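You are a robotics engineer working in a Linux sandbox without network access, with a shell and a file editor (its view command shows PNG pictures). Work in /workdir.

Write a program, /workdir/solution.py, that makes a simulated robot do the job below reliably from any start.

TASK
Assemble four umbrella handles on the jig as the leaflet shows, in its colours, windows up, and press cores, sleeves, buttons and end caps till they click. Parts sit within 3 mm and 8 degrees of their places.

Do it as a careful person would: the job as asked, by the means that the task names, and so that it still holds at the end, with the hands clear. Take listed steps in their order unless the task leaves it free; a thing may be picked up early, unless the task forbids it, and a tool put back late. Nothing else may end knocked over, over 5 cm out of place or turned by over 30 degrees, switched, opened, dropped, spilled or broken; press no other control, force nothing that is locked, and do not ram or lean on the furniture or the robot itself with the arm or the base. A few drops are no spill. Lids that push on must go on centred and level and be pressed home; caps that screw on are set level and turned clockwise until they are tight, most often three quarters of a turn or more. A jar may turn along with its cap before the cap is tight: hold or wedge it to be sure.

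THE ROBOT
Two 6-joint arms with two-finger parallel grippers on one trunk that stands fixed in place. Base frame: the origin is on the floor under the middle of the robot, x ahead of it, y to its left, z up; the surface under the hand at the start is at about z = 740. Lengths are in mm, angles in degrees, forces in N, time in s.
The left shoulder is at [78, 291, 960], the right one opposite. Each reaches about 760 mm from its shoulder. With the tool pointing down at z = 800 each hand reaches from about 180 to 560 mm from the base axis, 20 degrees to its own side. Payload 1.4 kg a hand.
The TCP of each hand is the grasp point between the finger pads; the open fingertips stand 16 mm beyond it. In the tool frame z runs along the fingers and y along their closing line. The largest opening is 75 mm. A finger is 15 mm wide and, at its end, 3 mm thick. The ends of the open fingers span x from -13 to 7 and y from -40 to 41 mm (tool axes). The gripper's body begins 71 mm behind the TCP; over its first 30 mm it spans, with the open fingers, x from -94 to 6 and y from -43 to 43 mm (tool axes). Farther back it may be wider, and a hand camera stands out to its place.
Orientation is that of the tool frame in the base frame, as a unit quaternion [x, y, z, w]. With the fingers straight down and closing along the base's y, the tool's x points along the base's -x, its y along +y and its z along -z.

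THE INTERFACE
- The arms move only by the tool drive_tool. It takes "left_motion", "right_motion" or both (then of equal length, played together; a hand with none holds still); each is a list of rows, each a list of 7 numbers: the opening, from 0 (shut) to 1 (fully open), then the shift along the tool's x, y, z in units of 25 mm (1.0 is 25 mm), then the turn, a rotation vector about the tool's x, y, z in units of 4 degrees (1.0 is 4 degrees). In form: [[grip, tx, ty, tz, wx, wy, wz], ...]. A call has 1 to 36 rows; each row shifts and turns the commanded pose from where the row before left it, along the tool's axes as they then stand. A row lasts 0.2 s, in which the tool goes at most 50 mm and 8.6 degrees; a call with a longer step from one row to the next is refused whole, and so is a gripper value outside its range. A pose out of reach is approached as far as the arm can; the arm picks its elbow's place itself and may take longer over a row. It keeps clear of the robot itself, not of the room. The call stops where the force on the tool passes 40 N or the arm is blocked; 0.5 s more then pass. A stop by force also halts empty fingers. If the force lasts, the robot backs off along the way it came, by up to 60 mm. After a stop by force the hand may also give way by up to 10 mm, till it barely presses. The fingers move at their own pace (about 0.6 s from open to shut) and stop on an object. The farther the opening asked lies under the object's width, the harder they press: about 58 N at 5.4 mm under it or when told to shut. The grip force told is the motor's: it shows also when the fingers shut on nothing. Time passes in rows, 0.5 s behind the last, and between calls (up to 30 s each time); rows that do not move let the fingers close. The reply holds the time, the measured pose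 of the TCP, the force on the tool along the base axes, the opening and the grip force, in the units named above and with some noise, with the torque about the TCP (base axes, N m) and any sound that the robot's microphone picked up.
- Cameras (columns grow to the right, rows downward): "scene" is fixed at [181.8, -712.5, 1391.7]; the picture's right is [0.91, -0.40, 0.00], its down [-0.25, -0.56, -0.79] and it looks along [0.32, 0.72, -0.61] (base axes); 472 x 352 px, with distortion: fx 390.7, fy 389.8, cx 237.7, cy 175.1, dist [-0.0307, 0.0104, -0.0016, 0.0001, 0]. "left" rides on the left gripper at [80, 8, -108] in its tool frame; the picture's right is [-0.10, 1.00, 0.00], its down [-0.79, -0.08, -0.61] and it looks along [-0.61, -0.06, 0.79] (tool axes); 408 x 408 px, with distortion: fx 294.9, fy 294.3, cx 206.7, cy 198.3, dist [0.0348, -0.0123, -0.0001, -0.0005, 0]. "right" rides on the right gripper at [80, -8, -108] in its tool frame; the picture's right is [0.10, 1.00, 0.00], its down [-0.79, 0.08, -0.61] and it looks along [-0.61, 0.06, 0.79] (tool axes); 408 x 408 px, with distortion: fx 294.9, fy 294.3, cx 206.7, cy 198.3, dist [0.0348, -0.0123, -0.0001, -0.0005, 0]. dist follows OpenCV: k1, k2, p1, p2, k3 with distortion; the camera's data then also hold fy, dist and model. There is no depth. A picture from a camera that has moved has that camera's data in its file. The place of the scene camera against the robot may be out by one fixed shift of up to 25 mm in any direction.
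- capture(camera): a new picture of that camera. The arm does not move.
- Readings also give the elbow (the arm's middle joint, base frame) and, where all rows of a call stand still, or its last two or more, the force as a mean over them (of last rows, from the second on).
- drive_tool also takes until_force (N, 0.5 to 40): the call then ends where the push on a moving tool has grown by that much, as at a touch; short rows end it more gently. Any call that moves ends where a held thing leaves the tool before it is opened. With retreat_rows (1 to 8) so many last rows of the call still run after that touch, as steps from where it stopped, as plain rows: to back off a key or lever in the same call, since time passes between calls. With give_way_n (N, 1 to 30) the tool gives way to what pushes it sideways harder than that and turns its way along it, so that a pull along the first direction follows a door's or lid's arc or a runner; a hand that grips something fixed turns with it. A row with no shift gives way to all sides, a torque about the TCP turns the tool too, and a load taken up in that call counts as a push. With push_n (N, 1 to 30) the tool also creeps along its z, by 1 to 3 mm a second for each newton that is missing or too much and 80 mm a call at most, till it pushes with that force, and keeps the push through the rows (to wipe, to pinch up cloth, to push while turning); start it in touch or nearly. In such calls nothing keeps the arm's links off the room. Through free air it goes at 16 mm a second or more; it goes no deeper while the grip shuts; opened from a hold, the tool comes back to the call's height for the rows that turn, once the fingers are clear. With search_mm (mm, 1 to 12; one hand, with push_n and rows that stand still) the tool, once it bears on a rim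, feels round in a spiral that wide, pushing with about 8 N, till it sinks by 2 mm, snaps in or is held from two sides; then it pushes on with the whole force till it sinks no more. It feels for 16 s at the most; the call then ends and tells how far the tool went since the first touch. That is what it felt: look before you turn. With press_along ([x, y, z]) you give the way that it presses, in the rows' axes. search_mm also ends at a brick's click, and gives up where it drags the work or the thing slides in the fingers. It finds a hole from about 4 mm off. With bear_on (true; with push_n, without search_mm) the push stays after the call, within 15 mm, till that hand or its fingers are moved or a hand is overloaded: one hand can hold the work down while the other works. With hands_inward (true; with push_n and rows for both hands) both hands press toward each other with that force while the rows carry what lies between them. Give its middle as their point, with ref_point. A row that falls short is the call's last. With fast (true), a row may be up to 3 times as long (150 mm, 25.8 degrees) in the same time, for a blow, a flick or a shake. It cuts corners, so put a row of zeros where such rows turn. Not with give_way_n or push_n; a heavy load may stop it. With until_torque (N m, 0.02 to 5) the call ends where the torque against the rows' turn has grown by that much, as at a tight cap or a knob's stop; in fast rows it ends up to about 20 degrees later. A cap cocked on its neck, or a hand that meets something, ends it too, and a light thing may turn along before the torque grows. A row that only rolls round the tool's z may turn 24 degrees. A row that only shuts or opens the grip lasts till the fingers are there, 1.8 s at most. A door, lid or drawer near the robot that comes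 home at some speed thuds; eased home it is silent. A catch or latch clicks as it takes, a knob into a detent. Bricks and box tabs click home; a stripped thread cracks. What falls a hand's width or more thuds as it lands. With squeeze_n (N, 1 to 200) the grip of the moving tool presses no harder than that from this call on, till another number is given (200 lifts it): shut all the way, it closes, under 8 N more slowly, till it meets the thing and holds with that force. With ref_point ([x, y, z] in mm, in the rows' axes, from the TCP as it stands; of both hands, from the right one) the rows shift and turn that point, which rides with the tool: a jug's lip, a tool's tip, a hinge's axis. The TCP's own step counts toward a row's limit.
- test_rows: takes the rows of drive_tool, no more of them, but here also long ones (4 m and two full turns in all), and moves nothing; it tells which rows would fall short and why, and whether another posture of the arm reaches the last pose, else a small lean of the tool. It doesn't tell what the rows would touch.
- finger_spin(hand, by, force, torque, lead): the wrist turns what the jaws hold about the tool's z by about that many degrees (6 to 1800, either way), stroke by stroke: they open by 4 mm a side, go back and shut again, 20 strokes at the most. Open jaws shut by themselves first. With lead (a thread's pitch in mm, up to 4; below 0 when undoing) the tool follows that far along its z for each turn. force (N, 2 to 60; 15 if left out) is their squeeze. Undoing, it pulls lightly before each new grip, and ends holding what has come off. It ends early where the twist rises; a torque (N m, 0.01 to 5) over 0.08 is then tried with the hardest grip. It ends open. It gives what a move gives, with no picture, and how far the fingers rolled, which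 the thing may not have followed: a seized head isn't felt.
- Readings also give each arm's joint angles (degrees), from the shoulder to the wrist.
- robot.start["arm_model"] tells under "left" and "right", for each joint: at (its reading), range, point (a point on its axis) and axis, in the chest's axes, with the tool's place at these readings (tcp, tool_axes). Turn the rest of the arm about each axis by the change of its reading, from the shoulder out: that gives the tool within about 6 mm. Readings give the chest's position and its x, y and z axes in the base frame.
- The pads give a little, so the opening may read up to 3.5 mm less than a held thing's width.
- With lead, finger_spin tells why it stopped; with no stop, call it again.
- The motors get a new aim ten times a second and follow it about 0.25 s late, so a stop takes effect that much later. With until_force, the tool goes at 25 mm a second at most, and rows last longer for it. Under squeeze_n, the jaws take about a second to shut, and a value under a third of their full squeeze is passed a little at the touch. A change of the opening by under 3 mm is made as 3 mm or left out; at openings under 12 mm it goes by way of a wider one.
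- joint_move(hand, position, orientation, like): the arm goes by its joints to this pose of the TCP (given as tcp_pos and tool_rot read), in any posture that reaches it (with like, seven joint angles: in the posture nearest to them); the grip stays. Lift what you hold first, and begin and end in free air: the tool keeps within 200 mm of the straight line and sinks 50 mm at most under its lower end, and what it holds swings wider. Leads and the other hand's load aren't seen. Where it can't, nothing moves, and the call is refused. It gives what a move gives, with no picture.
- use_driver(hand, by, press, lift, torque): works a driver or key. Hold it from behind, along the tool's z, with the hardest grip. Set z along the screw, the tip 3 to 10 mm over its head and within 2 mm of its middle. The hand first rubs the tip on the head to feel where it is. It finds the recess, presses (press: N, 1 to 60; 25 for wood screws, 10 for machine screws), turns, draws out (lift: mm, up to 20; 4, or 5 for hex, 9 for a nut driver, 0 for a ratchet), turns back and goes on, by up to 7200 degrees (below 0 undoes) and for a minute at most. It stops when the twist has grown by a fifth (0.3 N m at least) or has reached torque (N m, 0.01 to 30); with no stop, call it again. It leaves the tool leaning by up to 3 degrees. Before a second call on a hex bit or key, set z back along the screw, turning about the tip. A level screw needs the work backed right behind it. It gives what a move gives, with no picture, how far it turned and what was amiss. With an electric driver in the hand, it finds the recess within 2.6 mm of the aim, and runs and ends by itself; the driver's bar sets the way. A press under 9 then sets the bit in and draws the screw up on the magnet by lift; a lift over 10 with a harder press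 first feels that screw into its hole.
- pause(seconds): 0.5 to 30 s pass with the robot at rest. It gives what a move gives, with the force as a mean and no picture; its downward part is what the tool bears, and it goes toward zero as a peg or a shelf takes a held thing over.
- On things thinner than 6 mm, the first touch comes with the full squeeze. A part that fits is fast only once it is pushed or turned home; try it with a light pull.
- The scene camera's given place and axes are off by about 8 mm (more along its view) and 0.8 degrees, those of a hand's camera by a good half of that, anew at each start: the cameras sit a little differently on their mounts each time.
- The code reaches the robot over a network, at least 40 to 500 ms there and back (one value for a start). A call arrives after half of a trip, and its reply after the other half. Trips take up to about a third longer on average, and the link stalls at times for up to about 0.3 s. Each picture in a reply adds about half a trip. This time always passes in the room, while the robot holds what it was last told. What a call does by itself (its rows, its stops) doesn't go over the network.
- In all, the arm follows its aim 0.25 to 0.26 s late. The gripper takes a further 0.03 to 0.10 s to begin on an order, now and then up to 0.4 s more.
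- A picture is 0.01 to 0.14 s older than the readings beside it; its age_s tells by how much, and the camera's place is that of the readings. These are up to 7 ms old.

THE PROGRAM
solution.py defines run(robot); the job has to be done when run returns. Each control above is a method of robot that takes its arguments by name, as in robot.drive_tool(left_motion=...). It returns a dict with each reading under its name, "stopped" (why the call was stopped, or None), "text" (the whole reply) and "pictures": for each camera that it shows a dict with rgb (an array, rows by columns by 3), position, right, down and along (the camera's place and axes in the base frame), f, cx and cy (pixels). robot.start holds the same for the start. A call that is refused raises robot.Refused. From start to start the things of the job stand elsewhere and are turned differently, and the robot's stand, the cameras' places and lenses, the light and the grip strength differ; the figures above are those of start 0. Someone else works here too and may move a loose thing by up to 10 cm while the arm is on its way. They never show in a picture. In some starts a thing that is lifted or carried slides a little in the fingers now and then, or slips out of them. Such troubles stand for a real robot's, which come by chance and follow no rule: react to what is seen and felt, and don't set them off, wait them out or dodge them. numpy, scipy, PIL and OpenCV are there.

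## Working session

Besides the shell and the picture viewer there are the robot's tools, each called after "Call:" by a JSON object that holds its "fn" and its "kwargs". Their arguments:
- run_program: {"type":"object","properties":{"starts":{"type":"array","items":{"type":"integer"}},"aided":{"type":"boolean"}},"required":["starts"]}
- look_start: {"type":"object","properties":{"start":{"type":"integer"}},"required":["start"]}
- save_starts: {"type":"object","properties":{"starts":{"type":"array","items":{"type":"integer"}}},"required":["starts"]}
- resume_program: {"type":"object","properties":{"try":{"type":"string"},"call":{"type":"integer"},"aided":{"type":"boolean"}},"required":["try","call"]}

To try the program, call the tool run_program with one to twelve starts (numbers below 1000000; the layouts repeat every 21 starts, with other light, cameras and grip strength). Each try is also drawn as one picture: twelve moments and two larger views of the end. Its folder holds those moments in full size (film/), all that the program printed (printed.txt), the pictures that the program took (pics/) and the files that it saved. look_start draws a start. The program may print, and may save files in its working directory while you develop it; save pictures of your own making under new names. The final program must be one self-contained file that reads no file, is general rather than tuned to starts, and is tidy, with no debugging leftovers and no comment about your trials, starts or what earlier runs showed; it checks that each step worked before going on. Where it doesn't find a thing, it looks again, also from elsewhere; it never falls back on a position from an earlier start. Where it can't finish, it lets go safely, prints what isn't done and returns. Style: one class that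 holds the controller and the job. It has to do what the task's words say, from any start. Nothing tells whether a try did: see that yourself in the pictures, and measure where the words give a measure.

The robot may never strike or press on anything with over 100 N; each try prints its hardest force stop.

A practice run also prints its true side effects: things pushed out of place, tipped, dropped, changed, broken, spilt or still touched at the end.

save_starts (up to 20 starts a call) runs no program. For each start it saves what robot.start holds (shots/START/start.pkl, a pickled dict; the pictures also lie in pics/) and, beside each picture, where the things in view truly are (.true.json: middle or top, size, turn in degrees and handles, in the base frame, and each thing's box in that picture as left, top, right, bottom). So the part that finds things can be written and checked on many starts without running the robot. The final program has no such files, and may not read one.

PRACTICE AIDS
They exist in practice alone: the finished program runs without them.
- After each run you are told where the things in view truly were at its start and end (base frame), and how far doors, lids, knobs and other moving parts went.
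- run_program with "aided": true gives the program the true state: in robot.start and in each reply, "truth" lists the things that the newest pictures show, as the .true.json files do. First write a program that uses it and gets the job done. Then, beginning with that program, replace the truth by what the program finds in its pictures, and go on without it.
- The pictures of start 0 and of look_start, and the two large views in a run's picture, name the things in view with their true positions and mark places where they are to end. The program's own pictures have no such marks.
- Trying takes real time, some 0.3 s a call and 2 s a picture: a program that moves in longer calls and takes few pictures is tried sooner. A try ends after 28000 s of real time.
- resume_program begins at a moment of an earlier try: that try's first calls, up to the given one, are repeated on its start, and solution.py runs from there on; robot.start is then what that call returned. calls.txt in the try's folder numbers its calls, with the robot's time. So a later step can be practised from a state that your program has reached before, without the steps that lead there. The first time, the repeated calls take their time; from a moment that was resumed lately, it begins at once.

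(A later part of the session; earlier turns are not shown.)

Call:
{"fn": "run_program", "kwargs": {"starts": [0], "aided": true}}

```text
start 0: the program ran to its end; ended at 5 s after 19 calls; force stops 0; side effects: none; picture: runs/003_start0/film.png
truly, at the start (base frame, mm): beige catch middle [616.0, 19.0, 753.0], turned 52.0 degrees; beige catch middle [355.0, -44.0, 753.0], turned -135.0 degrees; beige catch middle [635.0, -330.0, 753.0], turned -26.0 degrees; beige catch middle [497.0, 8.0, 761.0], turned 150.0 degrees; sprung core middle [351.0, -144.0, 767.0], turned 177.0 degrees; sprung core middle [348.0, -206.0, 767.0], turned 177.0 degrees; sprung core middle [345.0, -268.0, 767.0], turned 177.0 degrees; sprung core middle [341.0, -330.0, 767.0], turned 177.0 degrees; black grip sleeve middle [336.0, 396.0, 770.0], turned 167.0 degrees; blue grip sleeve middle [363.0, 517.0, 770.0], turned 167.0 degrees; pink grip sleeve middle [349.0, 456.0, 770.0], turned 167.0 degrees; teal grip sleeve middle [322.0, 335.0, 770.0], turned 167.0 degrees; red button middle [415.0, -322.0, 744.0], turned -58.0 degrees; white button middle [357.0, -4.0, 744.0], turned 171.0 degrees; black button middle [412.0, -166.0, 744.0], turned 124.0 degrees; yellow button middle [431.0, 58.0, 744.0], turned -56.0 degrees
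truly, at the end (base frame, mm): beige catch middle [616.0, 19.0, 753.0], turned 52.0 degrees; beige catch middle [355.0, -44.0, 753.0], turned -135.0 degrees; beige catch middle [635.0, -330.0, 753.0], turned -26.0 degrees; beige catch middle [497.0, 8.0, 761.0], turned 150.0 degrees; sprung core middle [351.0, -144.0, 767.0], turned 177.0 degrees; sprung core middle [348.0, -206.0, 767.0], turned 177.0 degrees; sprung core middle [345.0, -268.0, 767.0], turned 177.0 degrees; sprung core middle [341.0, -330.0, 767.0], turned 177.0 degrees; black grip sleeve middle [336.0, 396.0, 770.0], turned 167.0 degrees; blue grip sleeve middle [363.0, 517.0, 770.0], turned 167.0 degrees; pink grip sleeve middle [349.0, 456.0, 770.0], turned 167.0 degrees; teal grip sleeve middle [322.0, 335.0, 770.0], turned 167.0 degrees; red button middle [415.0, -322.0, 744.0], turned -58.0 degrees; white button middle [357.0, -4.0, 744.0], turned 171.0 degrees; black button middle [412.0, -166.0, 744.0], turned 124.0 degrees; yellow button middle [431.0, 58.0, 744.0], turned -56.0 degrees
e_s: 2.7
left_tcp_pos: [327.4, 399.5, 980.0]
left_tool_rot: [-0.004, 1.0, 0.001, 0.001]
left_force: [-6.7, -3.1, -2.5]
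left_wrist_torque: [0.05, -0.02, 0.06]
left_finger_gap: 74.9
left_grasp_force: 0.0
left_joint angles: [-17.7, 11.9, 0.0, 91.5, 76.6, 90.1, -17.2]
left_elbow: [131.0, 323.0, 1218.1]
right_tcp_pos: [542.6, -0.8, 897.8]
right_tool_rot: [-0.079, 0.96, 0.031, 0.268]
right_force: [-7.1, -5.0, -2.4]
right_wrist_torque: [0.03, 0.15, 0.01]
right_finger_gap: 74.9
right_grasp_force: 0.0
right_joint angles: [33.5, 54.0, 0.0, 47.1, 49.5, 101.3, 21.1]
right_elbow: [254.8, -170.9, 1114.9]
chest position: [-0.0, -0.1, 960.0]
chest axes: [[1.0, 0.0, -0.0001], [0.0, 1.0, 0.0], [0.0001, 0.0, 1.0]]
cap 0.4763145446777344 taken dict_keys(['stopped', 'text', 'taken', 'truth', 'pictures'])
refused [600, 0, 950] it found no way there; nothing moved
cap 0.35967493057250977 taken dict_keys(['stopped', 'text', 'taken', 'truth', 'pictures'])
refused [600, 90, 950] it found no way there; nothing moved
cap 0.41839122772216797 taken dict_keys(['stopped', 'text', 'taken', 'truth', 'pictures'])
refused [600, 180, 950] it found no way there; nothing moved
cap 0.3651750087738037 taken dict_keys(['stopped', 'text', 'taken', 'truth', 'pictures'])
refused [600, 180, 880] it found no way there; nothing moved
cap 0.4039273262023926 taken dict_keys(['stopped', 'text', 'taken', 'truth', 'pictures'])
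refused [600, 90, 880] it found no way there; nothing moved
cap 0.38497471809387207 taken dict_keys(['stopped', 'text', 'taken', 'truth', 'pictures'])
refused [600, 0, 880] it found no way there; nothing moved
cap 0.40399169921875 taken dict_keys(['stopped', 'text', 'taken', 'truth', 'pictures'])
1.4709818363189697 time_s: 5.3
left_tcp_pos: [327.4, 399.4, 980.0]
left_tool_rot: [-0.004, 1.0, 0.001, 0.001]
left_force: [-5.6, -2.3, -3.1]
left_wrist_torque: [0.03, -0.01, 0.07]
left_finger_gap: 74.9
left_grasp_force: 0.0
left_joint angles: [-17.7, 11.9, 0.0, 91.5, 76.6, 90.1, -17.2]
left_elbow: [131.0, 323.0, 1218.1]
right_tcp_pos: [513.8, -5.0, 979.6]
right_tool_rot: [-0.087, 0.946, 0.037, 0.309]
right_force: [8.9, 5.4, 4.3]
right_wrist_torque: [0.09, -0.08, 0.08]
right_finger_gap: 74.9
right_grasp_force: 0.1
right_joint angles: [35.5, 40.8, 0.0, 53.6, 51.7, 103.6, 20.9]
right_elbow: [216.0, -188.1, 1160.0]
right joints allow a turn about the tool's z of: [90.0, -140.0]
chest position: [-0.1, -0.1, 960.0]
chest axes: [[1.0, 0.0, 0.0001], [0.0, 1.0, 0.0], [-0.0001, 0.0, 1.0]] dict_keys([])
```

```bash
cd /workdir; head -60 runs/003_start0/printed.txt | cut -c1-400; ls -R runs/003_start0; cat runs/003_start0/calls.txt
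```

```text
/workdir/runs/003_start0 ['.link', 'solution.py', 'printed.txt', 'pics'] True
['Refused', 'start']
dict_keys(['stopped', 'text', 'time_s', 'left_tcp_pos', 'left_tool_rot', 'left_force', 'left_wrist_torque', 'left_finger_gap', 'left_grasp_force', 'left_joint angles', 'left_elbow', 'right_tcp_pos', 'right_tool_rot', 'right_force', 'right_wrist_torque', 'right_finger_gap', 'right_grasp_force', 'right_joint angles', 'right_elbow', 'chest position', 'chest axes', 'truth', 'pictures', 'arm_model'])
{'name': 'beige catch', 'centre': [616.0, 19.0, 753.0], 'size': [17.0, 23.0, 26.0], 'yaw': 52.0, 'tilt': 0, 'foot_top_z': [740.0, 766.0]}
{'name': 'beige catch', 'centre': [355.0, -44.0, 753.0], 'size': [17.0, 23.0, 26.0], 'yaw': -135.0, 'tilt': 0, 'foot_top_z': [740.0, 766.0]}
{'name': 'beige catch', 'centre': [635.0, -330.0, 753.0], 'size': [17.0, 23.0, 26.0], 'yaw': -26.0, 'tilt': 0, 'foot_top_z': [740.0, 766.0]}
{'name': 'beige catch', 'centre': [497.0, 8.0, 761.0], 'size': [17.0, 23.0, 26.0], 'yaw': 150.0, 'tilt': 0, 'foot_top_z': [748.0, 774.0]}
{'name': 'sprung core', 'centre': [351.0, -144.0, 767.0], 'size': [34.0, 34.0, 54.0], 'yaw': 177.0, 'tilt': 90, 'foot_top_z': [750.0, 784.0]}
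{'name': 'sprung core', 'centre': [348.0, -206.0, 767.0], 'size': [34.0, 34.0, 54.0], 'yaw': 177.0, 'tilt': 90, 'foot_top_z': [750.0, 784.0]}
{'name': 'sprung core', 'centre': [345.0, -268.0, 767.0], 'size': [34.0, 34.0, 54.0], 'yaw': 177.0, 'tilt': 90, 'foot_top_z': [750.0, 784.0]}
{'name': 'sprung core', 'centre': [341.0, -330.0, 767.0], 'size': [34.0, 34.0, 54.0], 'yaw': 177.0, 'tilt': 90, 'foot_top_z': [750.0, 784.0]}
{'name': 'black grip sleeve', 'centre': [336.0, 396.0, 770.0], 'size': [40.0, 39.0, 84.0], 'yaw': 167.0, 'tilt': 90, 'foot_top_z': [750.0, 790.0]}
{'name': 'blue grip sleeve', 'centre': [363.0, 517.0, 770.0], 'size': [40.0, 39.0, 84.0], 'yaw': 167.0, 'tilt': 90, 'foot_top_z': [750.0, 790.0]}
{'name': 'pink grip sleeve', 'centre': [349.0, 456.0, 770.0], 'size': [40.0, 39.0, 84.0], 'yaw': 167.0, 'tilt': 90, 'foot_top_z': [750.0, 790.0]}
{'name': 'teal grip sleeve', 'centre': [322.0, 335.0, 770.0], 'size': [40.0, 39.0, 84.0], 'yaw': 167.0, 'tilt': 90, 'foot_top_z': [750.0, 790.0]}
{'name': 'red button', 'centre': [415.0, -322.0, 744.0], 'size': [17.0, 12.0, 8.0], 'yaw': -58.0, 'tilt': 180, 'foot_top_z': [740.0, 749.0]}
{'name': 'white button', 'centre': [357.0, -4.0, 744.0], 'size': [17.0, 12.0, 8.0], 'yaw': 171.0, 'tilt': 0, 'foot_top_z': [740.0, 749.0]}
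{'name': 'black button', 'centre': [412.0, -166.0, 744.0], 'size': [17.0, 12.0, 8.0], 'yaw': 124.0, 'tilt': 0, 'foot_top_z': [740.0, 749.0]}
{'name': 'yellow button', 'centre': [431.0, 58.0, 744.0], 'size': [17.0, 12.0, 8.0], 'yaw': -56.0, 'tilt': 0, 'foot_top_z': [740.0, 749.0]}
JM [330, 400, 980] 1.6463134288787842 time_s: 1.3
left_tcp_pos: [329.5, 396.9, 979.4]
left_tool_rot: [-0.028, 1.0, 0.002, 0.005]
left_force: [-4.2, -1.5, -2.6]
left_wrist_torque: [-0.02, -0.08, 0.05]
left_finger_gap: 74.9
left_grasp_force: 0.2
left_joint angles: [-17.5, 11.9, 0.0, 91.5, 76.1, 90.1, -14.3]
left_elbow: [130.9, 321.8, 1218.1]
right_tcp_pos: [315.2, -97.6, 977.5]
right_tool_rot: [-0.005, 1.0, 0.003, -0.007]
right_force: [-0.4, 0.5, -0.4]
right_wrist_torque: [0.01, 0.0, -0.02]
right_finger_gap: 74.9
right_grasp_force: 0.0
right_joint angles: [33.8, 20.2, 0.0, 81.4, 78.8, 89.2, 33.2]
right_elbow: [152.0, -238.2, 1208.0]
chest position: [-0.1, -0.0, 960.0]
chest axes: [[1.0, 0.0001, 0.0], [-0.0001, 1.0, 0.0], [0.0, 0.0, 1.0]]
cap 0.5203907489776611 taken dict_keys(['stopped', 'text', 'taken', 'truth', 'pictures'])
refused [520, 100, 930] it found no way there; nothing moved
cap 0.393815279006958 taken dict_keys(['stopped', 'text', 'taken', 'truth', 'pictures'])
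JM [560, 0, 900] 1.1945345401763916 time_s: 2.7
left_tcp_pos: [327.4, 399.5, 980.0]
left_tool_rot: [-0.004, 1.0, 0.001, 0.001]
left_force: [-6.7, -3.1, -2.5]
left_wrist_torque: [0.05, -0.02, 0.06]
left_finger_gap: 74.9
left_grasp_force: 0.0
left_joint angles: [-17.7, 11.9, 0.0, 91.5, 76.6, 90.1, -17.2]
left_elbow: [131.0, 323.0, 1218.1]
right_tcp_pos: [542.6, -0.8, 897.8]
right_tool_rot: [-0.079, 0.96, 0.031, 0.268]
right_force: [-7.1, -5.0, -2.4]
right_wrist_torque: [0.03, 0.15, 0.01]
right_finger_gap: 74.9
right_grasp_force: 0.0
right_joint angles: [33.5, 54.0, 0.0, 47.1, 49.5, 101.3, 21.1]
right_elbow: [254.8, -170.9, 1114.9]
chest position: [-0.0, -0.1, 960.0]
chest axes: [[1.0, 0.0, -0.0001], [0.0, 1.0, 0.0], [0.0001, 0.0, 1.0]]
runs/003_start0:
calls.txt
film
film.png
pics
printed.txt
solution.py

runs/003_start0/film:
00_0s.png
01_0s.png
02_0s.png
03_5s.png
04_5s.png
05_5s.png
06_5s.png
07_5s.png
08_5s.png
09_5s.png
10_5s.png
11_5s.png

runs/003_start0/pics:
000_left.json
000_left.png
000_right.json
000_right.png
000_scene.json
000_scene.png
002_left.json
002_left.png
004_right.json
004_right.png
006_right.json
006_right.png
008_right.json
008_right.png
010_right.json
010_right.png
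012_right.json
012_right.png
014_right.json
014_right.png
016_right.json
016_right.png
018_right.json
018_right.png
1 1.3 s joint_move
2 1.3 s capture
3 1.5 s capture
4 2.7 s joint_move
5 2.8 s capture
6 3.0 s capture
7 3.2 s capture
8 3.3 s capture
9 3.5 s capture
10 3.7 s capture
11 3.9 s capture
12 5.3 s drive_tool
```

View /workdir/runs/003_start0/film.png

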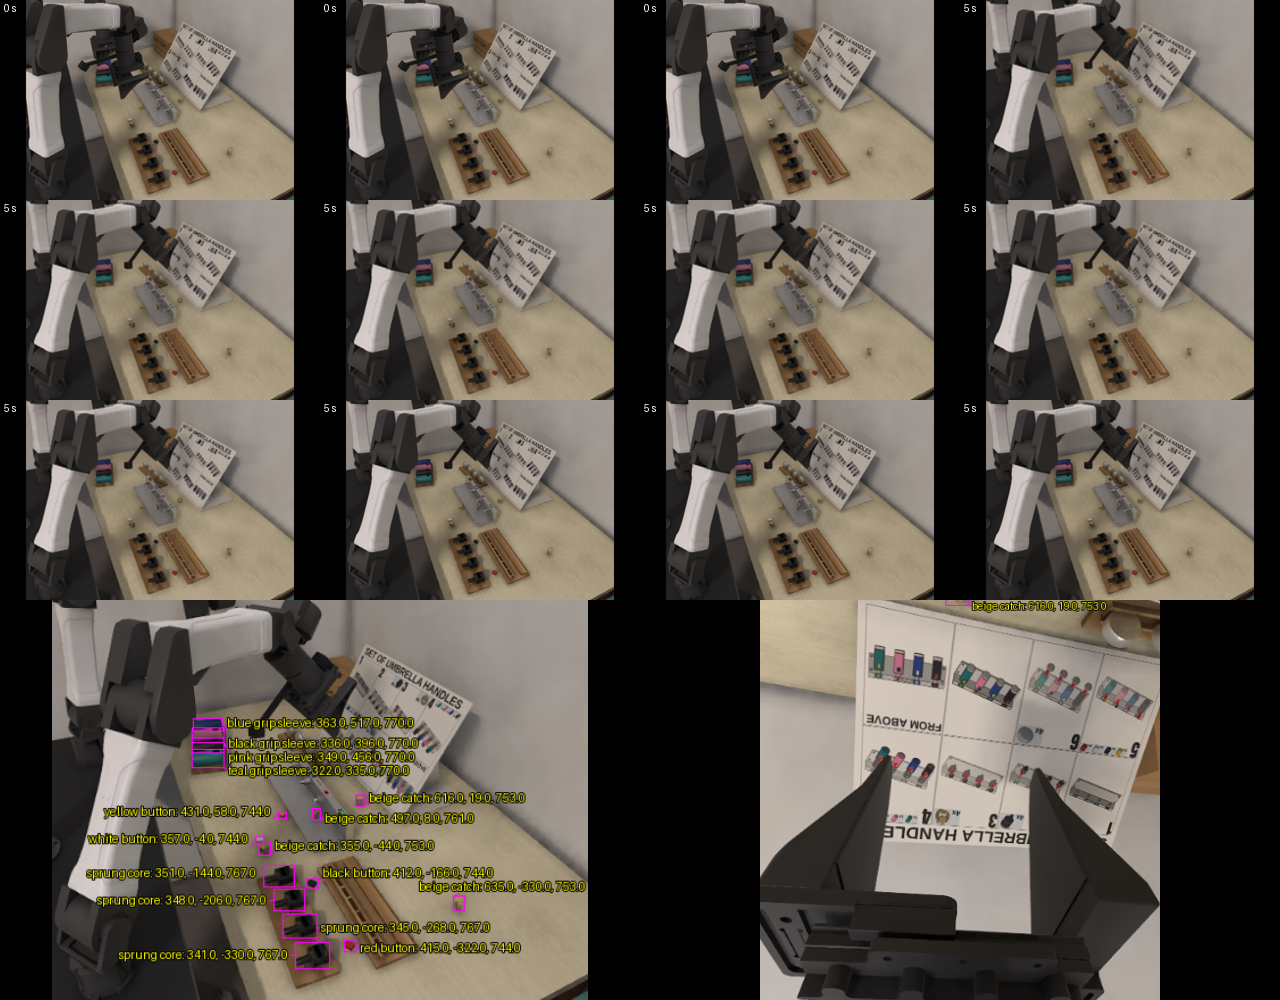

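```bash
cd /workdir; mkdir -p dev; cat > dev/kin.py <<'E'
import numpy as np
from scipy.spatial.transform import Rotation as Rot
DOWN=np.diag([-1.,1,-1])
def rv(v): return Rot.from_rotvec(v).as_matrix()
def Rz(a): return rv([0,0,np.radians(a)])
def Ry(a): return rv([0,np.radians(a),0])
def Rx(a): return rv([np.radians(a),0,0])
def ori(yaw=0,pitch=0,roll=0):
    return Rz(yaw)@Ry(-pitch)@DOWN@Rz(roll)
IDX=[0,1,3,4,5,6]
class Kin:
    def __init__(s,m,chest=(0,0,960)):
        s.at=np.array(m['at'])[IDX]; s.rng=np.array(m['range'])[IDX]
        s.pt=np.array(m['point'])[IDX]+chest; s.ax=np.array(m['axis'])[IDX]
        s.ax/=np.linalg.norm(s.ax,axis=1)[:,None]
        s.tcp=np.array(m['tcp'])+chest; s.R0=Rot.from_matrix(np.array(m['tool_axes']).T).as_matrix()
    def fk(s,q,jac=False):
        R=np.eye(3);t=np.zeros(3);A=[];P=[]
        for i in range(6):
            A.append(R@s.ax[i]);P.append(R@s.pt[i]+t)
            Ri=rv(s.ax[i]*np.radians(q[i]-s.at[i]))
            t=t+R@(s.pt[i]-Ri@s.pt[i]);R=R@Ri
        p=R@s.tcp+t;R=R@s.R0
        if not jac: return p,R
        A=np.array(A);P=np.array(P)
        return p,R,np.vstack([np.cross(A,p-P).T,A.T]),P
    def ik(s,p,R,q0=None):
        q=np.array(s.at if q0 is None else q0,float)
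        for it in range(60):
            pp,RR,J,_=s.fk(q,True)
            e=np.r_[p-pp,200*Rot.from_matrix(R@RR.T).as_rotvec()]
            if np.linalg.norm(e)<0.05: break
            J[3:]*=200
            d=np.degrees(np.linalg.solve(J.T@J+25*np.eye(6),J.T@e))
            d*=min(1,20/np.abs(d).max())
            q=np.clip(q+d,s.rng[:,0],s.rng[:,1])
        return q,np.linalg.norm(e)
E
cat > tmp/t.py <<'E'
import sys,pickle;sys.path.insert(0,'dev')
from kin import *
np.set_printoptions(precision=1,suppress=True,linewidth=200)
d=pickle.load(open('shots/0/start.pkl','rb'))
k=Kin(d['arm_model']['right'])
print(k.fk([33.5, 54.0, 47.1, 49.5, 101.3, 21.1]))
print(Rot.from_matrix(k.fk([33.5, 54.0, 47.1, 49.5, 101.3, 21.1])[1]).as_quat()*1000)
for z in (750,790,850,950):
  for pitch in (0,20,35):
    print('z',z,'pitch',pitch)
    for x in range(700,150,-50):
        print(x,''.join('#' if k.ik(np.array([x,y,z]),ori(0,pitch))[1]<1 else '.' for y in range(400,-650,-50)))
E
python3 tmp/t.py
```

```text
(array([542.8,  -1. , 897.5]), array([[-0.8, -0.2,  0.5],
       [-0.1,  1. ,  0.1],
       [-0.5,  0. , -0.9]]))
[-79.1 959.6  31.1 268.1]
z 750 pitch 0
700 .....................
650 .....................
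600 .....................
550 .............###.....
500 ..........#########..
450 ........#############
400 .......##############
350 ......###############
300 .....################
250 .....################
200 ....#################
z 750 pitch 20
700 .....................
650 .....................
600 ...........#######...
550 .........###########.
500 .......##############
450 ......###############
400 ......###############
350 .....################
300 .....################
250 ....#################
200 ....#################
z 750 pitch 35
700 .....................
650 ..........#########..
600 ........#############
550 .......##############
500 ......###############
450 .....################
400 .....################
350 ....#################
300 ....#################
250 ....#########...#####
200 ....########.....####
z 790 pitch 0
700 .....................
650 .....................
600 .....................
550 .....................
500 ..........#########..
450 ........#############
400 .......##############
350 ......###############
300 .....################
250 .....################
200 ....#################
z 790 pitch 20
700 .....................
650 .....................
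600 ...........#######...
550 .........###########.
500 .......##############
450 ......###############
400 ......###############
350 .....################
300 .....################
250 ....#################
200 ....#################
z 790 pitch 35
700 .....................
650 ..........#########..
600 ........#############
550 .......##############
500 ......###############
450 .....################
400 .....################
350 ....#################
300 ....#################
250 ....#################
200 ....#########...#####
z 850 pitch 0
700 .....................
650 .....................
600 .....................
550 .....................
500 ...........#######...
450 .........###########.
400 ........#############
350 .......##############
300 ......###############
250 .....################
200 .....################
z 850 pitch 20
700 .....................
650 .....................
600 ............#####....
550 .........###########.
500 ........#############
450 .......##############
400 ......###############
350 .....################
300 .....################
250 .....################
200 ....#################
z 850 pitch 35
700 .....................
650 ...........#######...
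600 .........###########.
550 .......##############
500 ......###############
450 ......###############
400 .....################
350 .....################
300 ....#################
250 ....#################
200 ....#################
z 950 pitch 0
700 .....................
650 .....................
600 .....................
550 .....................
500 .....................
450 ...........#######...
400 .........###########.
350 ........#############
300 .......##############
250 .......##############
200 ......###############
z 950 pitch 20
700 .....................
650 .....................
600 .....................
550 ...........#######...
500 .........###########.
450 ........#############
400 .......##############
350 ......###############
300 ......###############
250 .....################
200 .....################
z 950 pitch 35
700 .....................
650 .............###.....
600 ..........#########..
550 ........#############
500 .......##############
450 ......###############
400 ......###############
350 .....################
300 .....################
250 .....################
200 .....################
```

```bash
cd /workdir; cat > dev/exp.py <<'E'
import numpy as np, os, sys, time, pickle
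from kin import *
np.set_printoptions(precision=1,suppress=True,linewidth=200)
class X:
    def __init__(s,robot):
        s.robot=robot; s.r=robot.start
        m=robot.start.get('arm_model') or pickle.load(open('/workdir/shots/0/start.pkl','rb'))['arm_model']
        s.k={h:Kin(m[h]) for h in('left','right')}
        s.n=0
    def pose(s,h): return np.array(s.r[h+'_tcp_pos']),Rot.from_quat(s.r[h+'_tool_rot']).as_matrix()
    def q(s,h): return np.array(s.r[h+'_joint angles'])[IDX]
    def jm(s,h,p,R):
        try:
            s.r=s.robot.joint_move(hand=h,position=list(map(float,p)),orientation=Rot.from_matrix(R).as_quat().tolist())
            return True
        except s.robot.Refused as e: print('refused',p,e); return False
    def pause(s,t=0.5): s.r=s.robot.pause(seconds=t)
    def cap(s,c,name=None):
        r=s.robot.capture(camera=c); p=r['pictures'][c]
        d=dict(pic=p,r={k:v for k,v in s.r.items() if k not in('pictures','text')},truth=r.get('truth'),cam=c)
        pickle.dump(d,open('cap_%03d_%s.pkl'%(s.n,name or c),'wb')); s.n+=1
        return p
def campose(h,c,look,yaw,roll=0,off=20):
    """tool pose that puts the camera at c with the point look seen off degrees above the middle"""
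    d=np.array(look,float)-c; yaw=np.degrees(np.arctan2(d[1],d[0])); el=np.degrees(np.arctan2(np.hypot(d[0],d[1]),-d[2]))
    R=ori(yaw,el-37.6+off,roll)
    return np.array(c)-R@np.array([80,8 if h=='left' else -8,-108]),R
E
cat > solution.py <<'E'
import sys; sys.path.insert(0,'/workdir/dev')
from exp import *
def run(robot):
    x=X(robot)
    x.jm('left',[330,420,980],ori(0,0))
    for c,l in [([520,-40,960],[680,40,800]),([560,-20,920],[680,20,800]),([560,-20,990],[720,20,900]),([540,0,1000],[720,90,900]),([540,0,930],[680,90,800])]:
        p,R=campose('right',np.array(c,float),l,0)
        print(p,x.k['right'].ik(p,R))
        if x.jm('right',p,R): x.pause(); x.cap('right')
    x.jm('right',[330,-300,980],ori(0,0))
    for c,l in [([520,230,960],[680,200,800]),([560,230,930],[680,240,800]),([560,230,1000],[720,240,900]),([560,200,1000],[720,150,900]),([560,200,930],[680,150,800])]:
        p,R=campose('left',np.array(c,float),l,0)
        print(p,x.k['left'].ik(p,R))
        if x.jm('left',p,R): x.pause(); x.cap('left')
E
```

```text
(no output)
```

Call:
{"fn": "run_program", "kwargs": {"starts": [0], "aided": true}}

```text
start 0: the program ran to its end; ended at 3 s after 12 calls; force stops 0; side effects: none; picture: runs/004_start0/film.png
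truly, at the start (base frame, mm): beige catch middle [616.0, 19.0, 753.0], turned 52.0 degrees; beige catch middle [355.0, -44.0, 753.0], turned -135.0 degrees; beige catch middle [635.0, -330.0, 753.0], turned -26.0 degrees; beige catch middle [497.0, 8.0, 761.0], turned 150.0 degrees; sprung core middle [351.0, -144.0, 767.0], turned 177.0 degrees; sprung core middle [348.0, -206.0, 767.0], turned 177.0 degrees; sprung core middle [345.0, -268.0, 767.0], turned 177.0 degrees; sprung core middle [341.0, -330.0, 767.0], turned 177.0 degrees; black grip sleeve middle [336.0, 396.0, 770.0], turned 167.0 degrees; blue grip sleeve middle [363.0, 517.0, 770.0], turned 167.0 degrees; pink grip sleeve middle [349.0, 456.0, 770.0], turned 167.0 degrees; teal grip sleeve middle [322.0, 335.0, 770.0], turned 167.0 degrees; red button middle [415.0, -322.0, 744.0], turned -58.0 degrees; white button middle [357.0, -4.0, 744.0], turned 171.0 degrees; black button middle [412.0, -166.0, 744.0], turned 124.0 degrees; yellow button middle [431.0, 58.0, 744.0], turned -56.0 degrees
truly, at the end (base frame, mm): beige catch middle [616.0, 19.0, 753.0], turned 52.0 degrees; beige catch middle [355.0, -44.0, 753.0], turned -135.0 degrees; beige catch middle [635.0, -330.0, 753.0], turned -26.0 degrees; beige catch middle [497.0, 8.0, 761.0], turned 150.0 degrees; sprung core middle [351.0, -144.0, 767.0], turned 177.0 degrees; sprung core middle [348.0, -206.0, 767.0], turned 177.0 degrees; sprung core middle [345.0, -268.0, 767.0], turned 177.0 degrees; sprung core middle [341.0, -330.0, 767.0], turned 177.0 degrees; black grip sleeve middle [336.0, 396.0, 770.0], turned 167.0 degrees; blue grip sleeve middle [363.0, 517.0, 770.0], turned 167.0 degrees; pink grip sleeve middle [349.0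, 456.0, 770.0], turned 167.0 degrees; teal grip sleeve middle [322.0, 335.0, 770.0], turned 167.0 degrees; red button middle [415.0, -322.0, 744.0], turned -58.0 degrees; white button middle [357.0, -4.0, 744.0], turned 171.0 degrees; black button middle [412.0, -166.0, 744.0], turned 124.0 degrees; yellow button middle [431.0, 58.0, 744.0], turned -56.0 degrees
[627.2  22.5 907.7] (array([29.9, 77.9,  2. , 68.2, 91.7,  2.8]), np.float64(55.60421616016434))
refused [627.2  22.5 907.7] it found no way there; nothing moved
[673.4  26.2 864.1] (array([28.6, 83. ,  2. , 64.2, 94.9,  8.8]), np.float64(89.8686431799709))
refused [673.4  26.2 864.1] it found no way there; nothing moved
[686.6  19.9 967.4] (array([ 28.8,  74.9,   2. ,  58.5, 100. ,  10.5]), np.float64(70.11400880229245))
refused [686.6  19.9 967.4] it found no way there; nothing moved
[655.6  66.7 982.5] (array([32.4, 73.5,  2. , 57.1, 94.1,  4. ]), np.float64(60.889509476567156))
refused [655.6  66.7 982.5] it found no way there; nothing moved
[642.5  75.4 886.1] (array([32.8, 81.3,  2. , 60.5, 90. ,  0.1]), np.float64(70.90453467688357))
refused [642.5  75.4 886.1] it found no way there; nothing moved
[637.7 199.8 902. ] (array([ 9.8, 67.5, 19.7, 64.7, 89.6, -0.7]), np.float64(21.247275924981903))
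refused [637.7 199.8 902. ] it found no way there; nothing moved
[678.6 231.9 866.4] (array([ 6.9, 70.4, 23.7, 60.2, 94.9, 10.5]), np.float64(41.142570277940344))
refused [678.6 231.9 866.4] it found no way there; nothing moved
[691.2 230.2 969.7] (array([ 7.6, 61.9, 22. , 55.6, 97.2,  8.5]), np.float64(25.5834316754838))
refused [691.2 230.2 969.7] it found no way there; nothing moved
[683.1 153.1 972.3] (array([12.7, 61.9, 22. , 54.1, 86.9, -3.5]), np.float64(25.13328742312176))
refused [683.1 153.1 972.3] it found no way there; nothing moved
[668.4 146.2 870.9] (array([13.7, 70.7, 22.5, 58.8, 85.9, -7.9]), np.float64(38.22143769476179))
refused [668.4 146.2 870.9] it found no way there; nothing moved
```

```bash
cd /workdir; cat > solution.py <<'E'
import sys; sys.path.insert(0,'/workdir/dev')
from exp import *
def best(x,h,l):
    l=np.array(l,float); b=np.array([60,300 if h=='left' else -300]); yaw=np.arctan2(l[1]-b[1],l[0]-b[0])*0.7
    for d in range(170,400,10):
        for el in (60,70,50,80):
            e=np.radians(el); c=l-d*np.array([np.sin(e)*np.cos(yaw),np.sin(e)*np.sin(yaw),-np.cos(e)])
            p,R=campose(h,c,l,0,off=12)
            if p[2]>850 and x.k[h].ik(p,R)[1]<1: print(h,l,d,el,p); return p,R
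def run(robot):
    x=X(robot)
    x.jm('left',[330,420,980],ori(0,0))
    for l in [[690,20,800],[740,20,900],[740,90,900],[690,90,800]]:
        if x.jm('right',*best(x,'right',l)): x.pause(); x.cap('right')
    x.jm('right',[330,-300,980],ori(0,0))
    for l in [[690,240,800],[740,240,900],[740,160,900],[690,160,800],[740,90,900]]:
        if x.jm('left',*best(x,'left',l)): x.pause(); x.cap('left')
E
```

```text
(no output)
```

Call:
{"fn": "run_program", "kwargs": {"starts": [0], "aided": true}}

```text
start 0: the program ran to its end; ended at 24 s after 29 calls; force stops 0; side effects: none; picture: runs/005_start0/film.png
truly, at the start (base frame, mm): beige catch middle [616.0, 19.0, 753.0], turned 52.0 degrees; beige catch middle [355.0, -44.0, 753.0], turned -135.0 degrees; beige catch middle [635.0, -330.0, 753.0], turned -26.0 degrees; beige catch middle [497.0, 8.0, 761.0], turned 150.0 degrees; sprung core middle [351.0, -144.0, 767.0], turned 177.0 degrees; sprung core middle [348.0, -206.0, 767.0], turned 177.0 degrees; sprung core middle [345.0, -268.0, 767.0], turned 177.0 degrees; sprung core middle [341.0, -330.0, 767.0], turned 177.0 degrees; black grip sleeve middle [336.0, 396.0, 770.0], turned 167.0 degrees; blue grip sleeve middle [363.0, 517.0, 770.0], turned 167.0 degrees; pink grip sleeve middle [349.0, 456.0, 770.0], turned 167.0 degrees; teal grip sleeve middle [322.0, 335.0, 770.0], turned 167.0 degrees; red button middle [415.0, -322.0, 744.0], turned -58.0 degrees; white button middle [357.0, -4.0, 744.0], turned 171.0 degrees; black button middle [412.0, -166.0, 744.0], turned 124.0 degrees; yellow button middle [431.0, 58.0, 744.0], turned -56.0 degrees
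truly, at the end (base frame, mm): beige catch middle [616.0, 19.0, 753.0], turned 52.0 degrees; beige catch middle [355.0, -44.0, 753.0], turned -135.0 degrees; beige catch middle [635.0, -330.0, 753.0], turned -26.0 degrees; beige catch middle [497.0, 8.0, 761.0], turned 150.0 degrees; sprung core middle [351.0, -144.0, 767.0], turned 177.0 degrees; sprung core middle [348.0, -206.0, 767.0], turned 177.0 degrees; sprung core middle [345.0, -268.0, 767.0], turned 177.0 degrees; sprung core middle [341.0, -330.0, 767.0], turned 177.0 degrees; black grip sleeve middle [336.0, 396.0, 770.0], turned 167.0 degrees; blue grip sleeve middle [363.0, 517.0, 770.0], turned 167.0 degrees; pink grip sleeve middle [349.0, 456.0, 770.0], turned 167.0 degrees; teal grip sleeve middle [322.0, 335.0, 770.0], turned 167.0 degrees; red button middle [415.0, -322.0, 744.0], turned -58.0 degrees; white button middle [357.0, -4.0, 744.0], turned 171.0 degrees; black button middle [412.0, -166.0, 744.0], turned 124.0 degrees; leaflet middle [753.0, 135.0, 873.0], turned -87.0 degrees
right [690.  20. 800.] 210 70 [626.3   6.7 850.6]
right [740.  20. 900.] 210 80 [668.6   5.7 938.6]
right [740.  90. 900.] 250 80 [632.7  57.6 945.6]
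right [690.  90. 800.] 230 70 [609.8  65.8 857.5]
left [690. 240. 800.] 190 60 [652.  234.5 851.1]
left [740. 240. 900.] 170 80 [706.5 234.  931.7]
left [740. 160. 900.] 170 80 [706.2 156.8 931.7]
left [690. 160. 800.] 190 60 [651.7 157.8 851.1]
left [740.  90. 900.] 170 80 [706.   89.1 931.7]
```

```bash
cd /workdir; ls runs/005_start0/pics/*.png; cat > dev/show.py <<'E'
import sys,cv2,numpy as np,pickle
# usage: show.py out scale cols rot(0/1) files[:crop]
out=sys.argv[1]; s=float(sys.argv[2]); cols=int(sys.argv[3]); rot=int(sys.argv[4])
ims=[]
for f in sys.argv[5:]:
    crop=None
    if ':' in f:
        f,c=f.split(':'); crop=[int(v) for v in c.split(',')]
    im=cv2.imread(f) if not f.endswith('pkl') else pickle.load(open(f,'rb'))['pic']['rgb'][:,:,::-1]
    if crop: im=im[crop[1]:crop[3],crop[0]:crop[2]]
    if rot&1: im=im[::-1,::-1]
    if rot&2: im=(255*(im/255.)**0.55).astype(np.uint8)
    im=cv2.resize(np.ascontiguousarray(im),None,fx=s,fy=s,interpolation=cv2.INTER_CUBIC)
    cv2.putText(im,f.split('/')[-1][:-4],(3,14),0,0.5,(0,255,255),1)
    ims.append(im)
H=max(i.shape[0] for i in ims);W=max(i.shape[1] for i in ims)
rows=(len(ims)+cols-1)//cols
o=np.zeros((H*rows,W*cols,3),np.uint8)
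for k,i in enumerate(ims): o[k//cols*H:k//cols*H+i.shape[0],k%cols*W:k%cols*W+i.shape[1]]=i
cv2.imwrite(out,o)
E
python3 dev/show.py tmp/a.png 2 2 1 $(for f in runs/005_start0/cap_00[0-3]*; do echo $f:0,0,408,300; done); python3 dev/show.py tmp/b.png 2 2 1 $(for f in runs/005_start0/cap_00[4-8]*; do echo $f:0,0,408,260; done)
```

```text
runs/005_start0/pics/000_left.png
runs/005_start0/pics/000_right.png
runs/005_start0/pics/000_scene.png
runs/005_start0/pics/004_right.png
runs/005_start0/pics/008_right.png
runs/005_start0/pics/011_right.png
runs/005_start0/pics/015_right.png
runs/005_start0/pics/019_left.png
runs/005_start0/pics/023_left.png
runs/005_start0/pics/026_left.png
runs/005_start0/pics/030_left.png
runs/005_start0/pics/033_left.png
```

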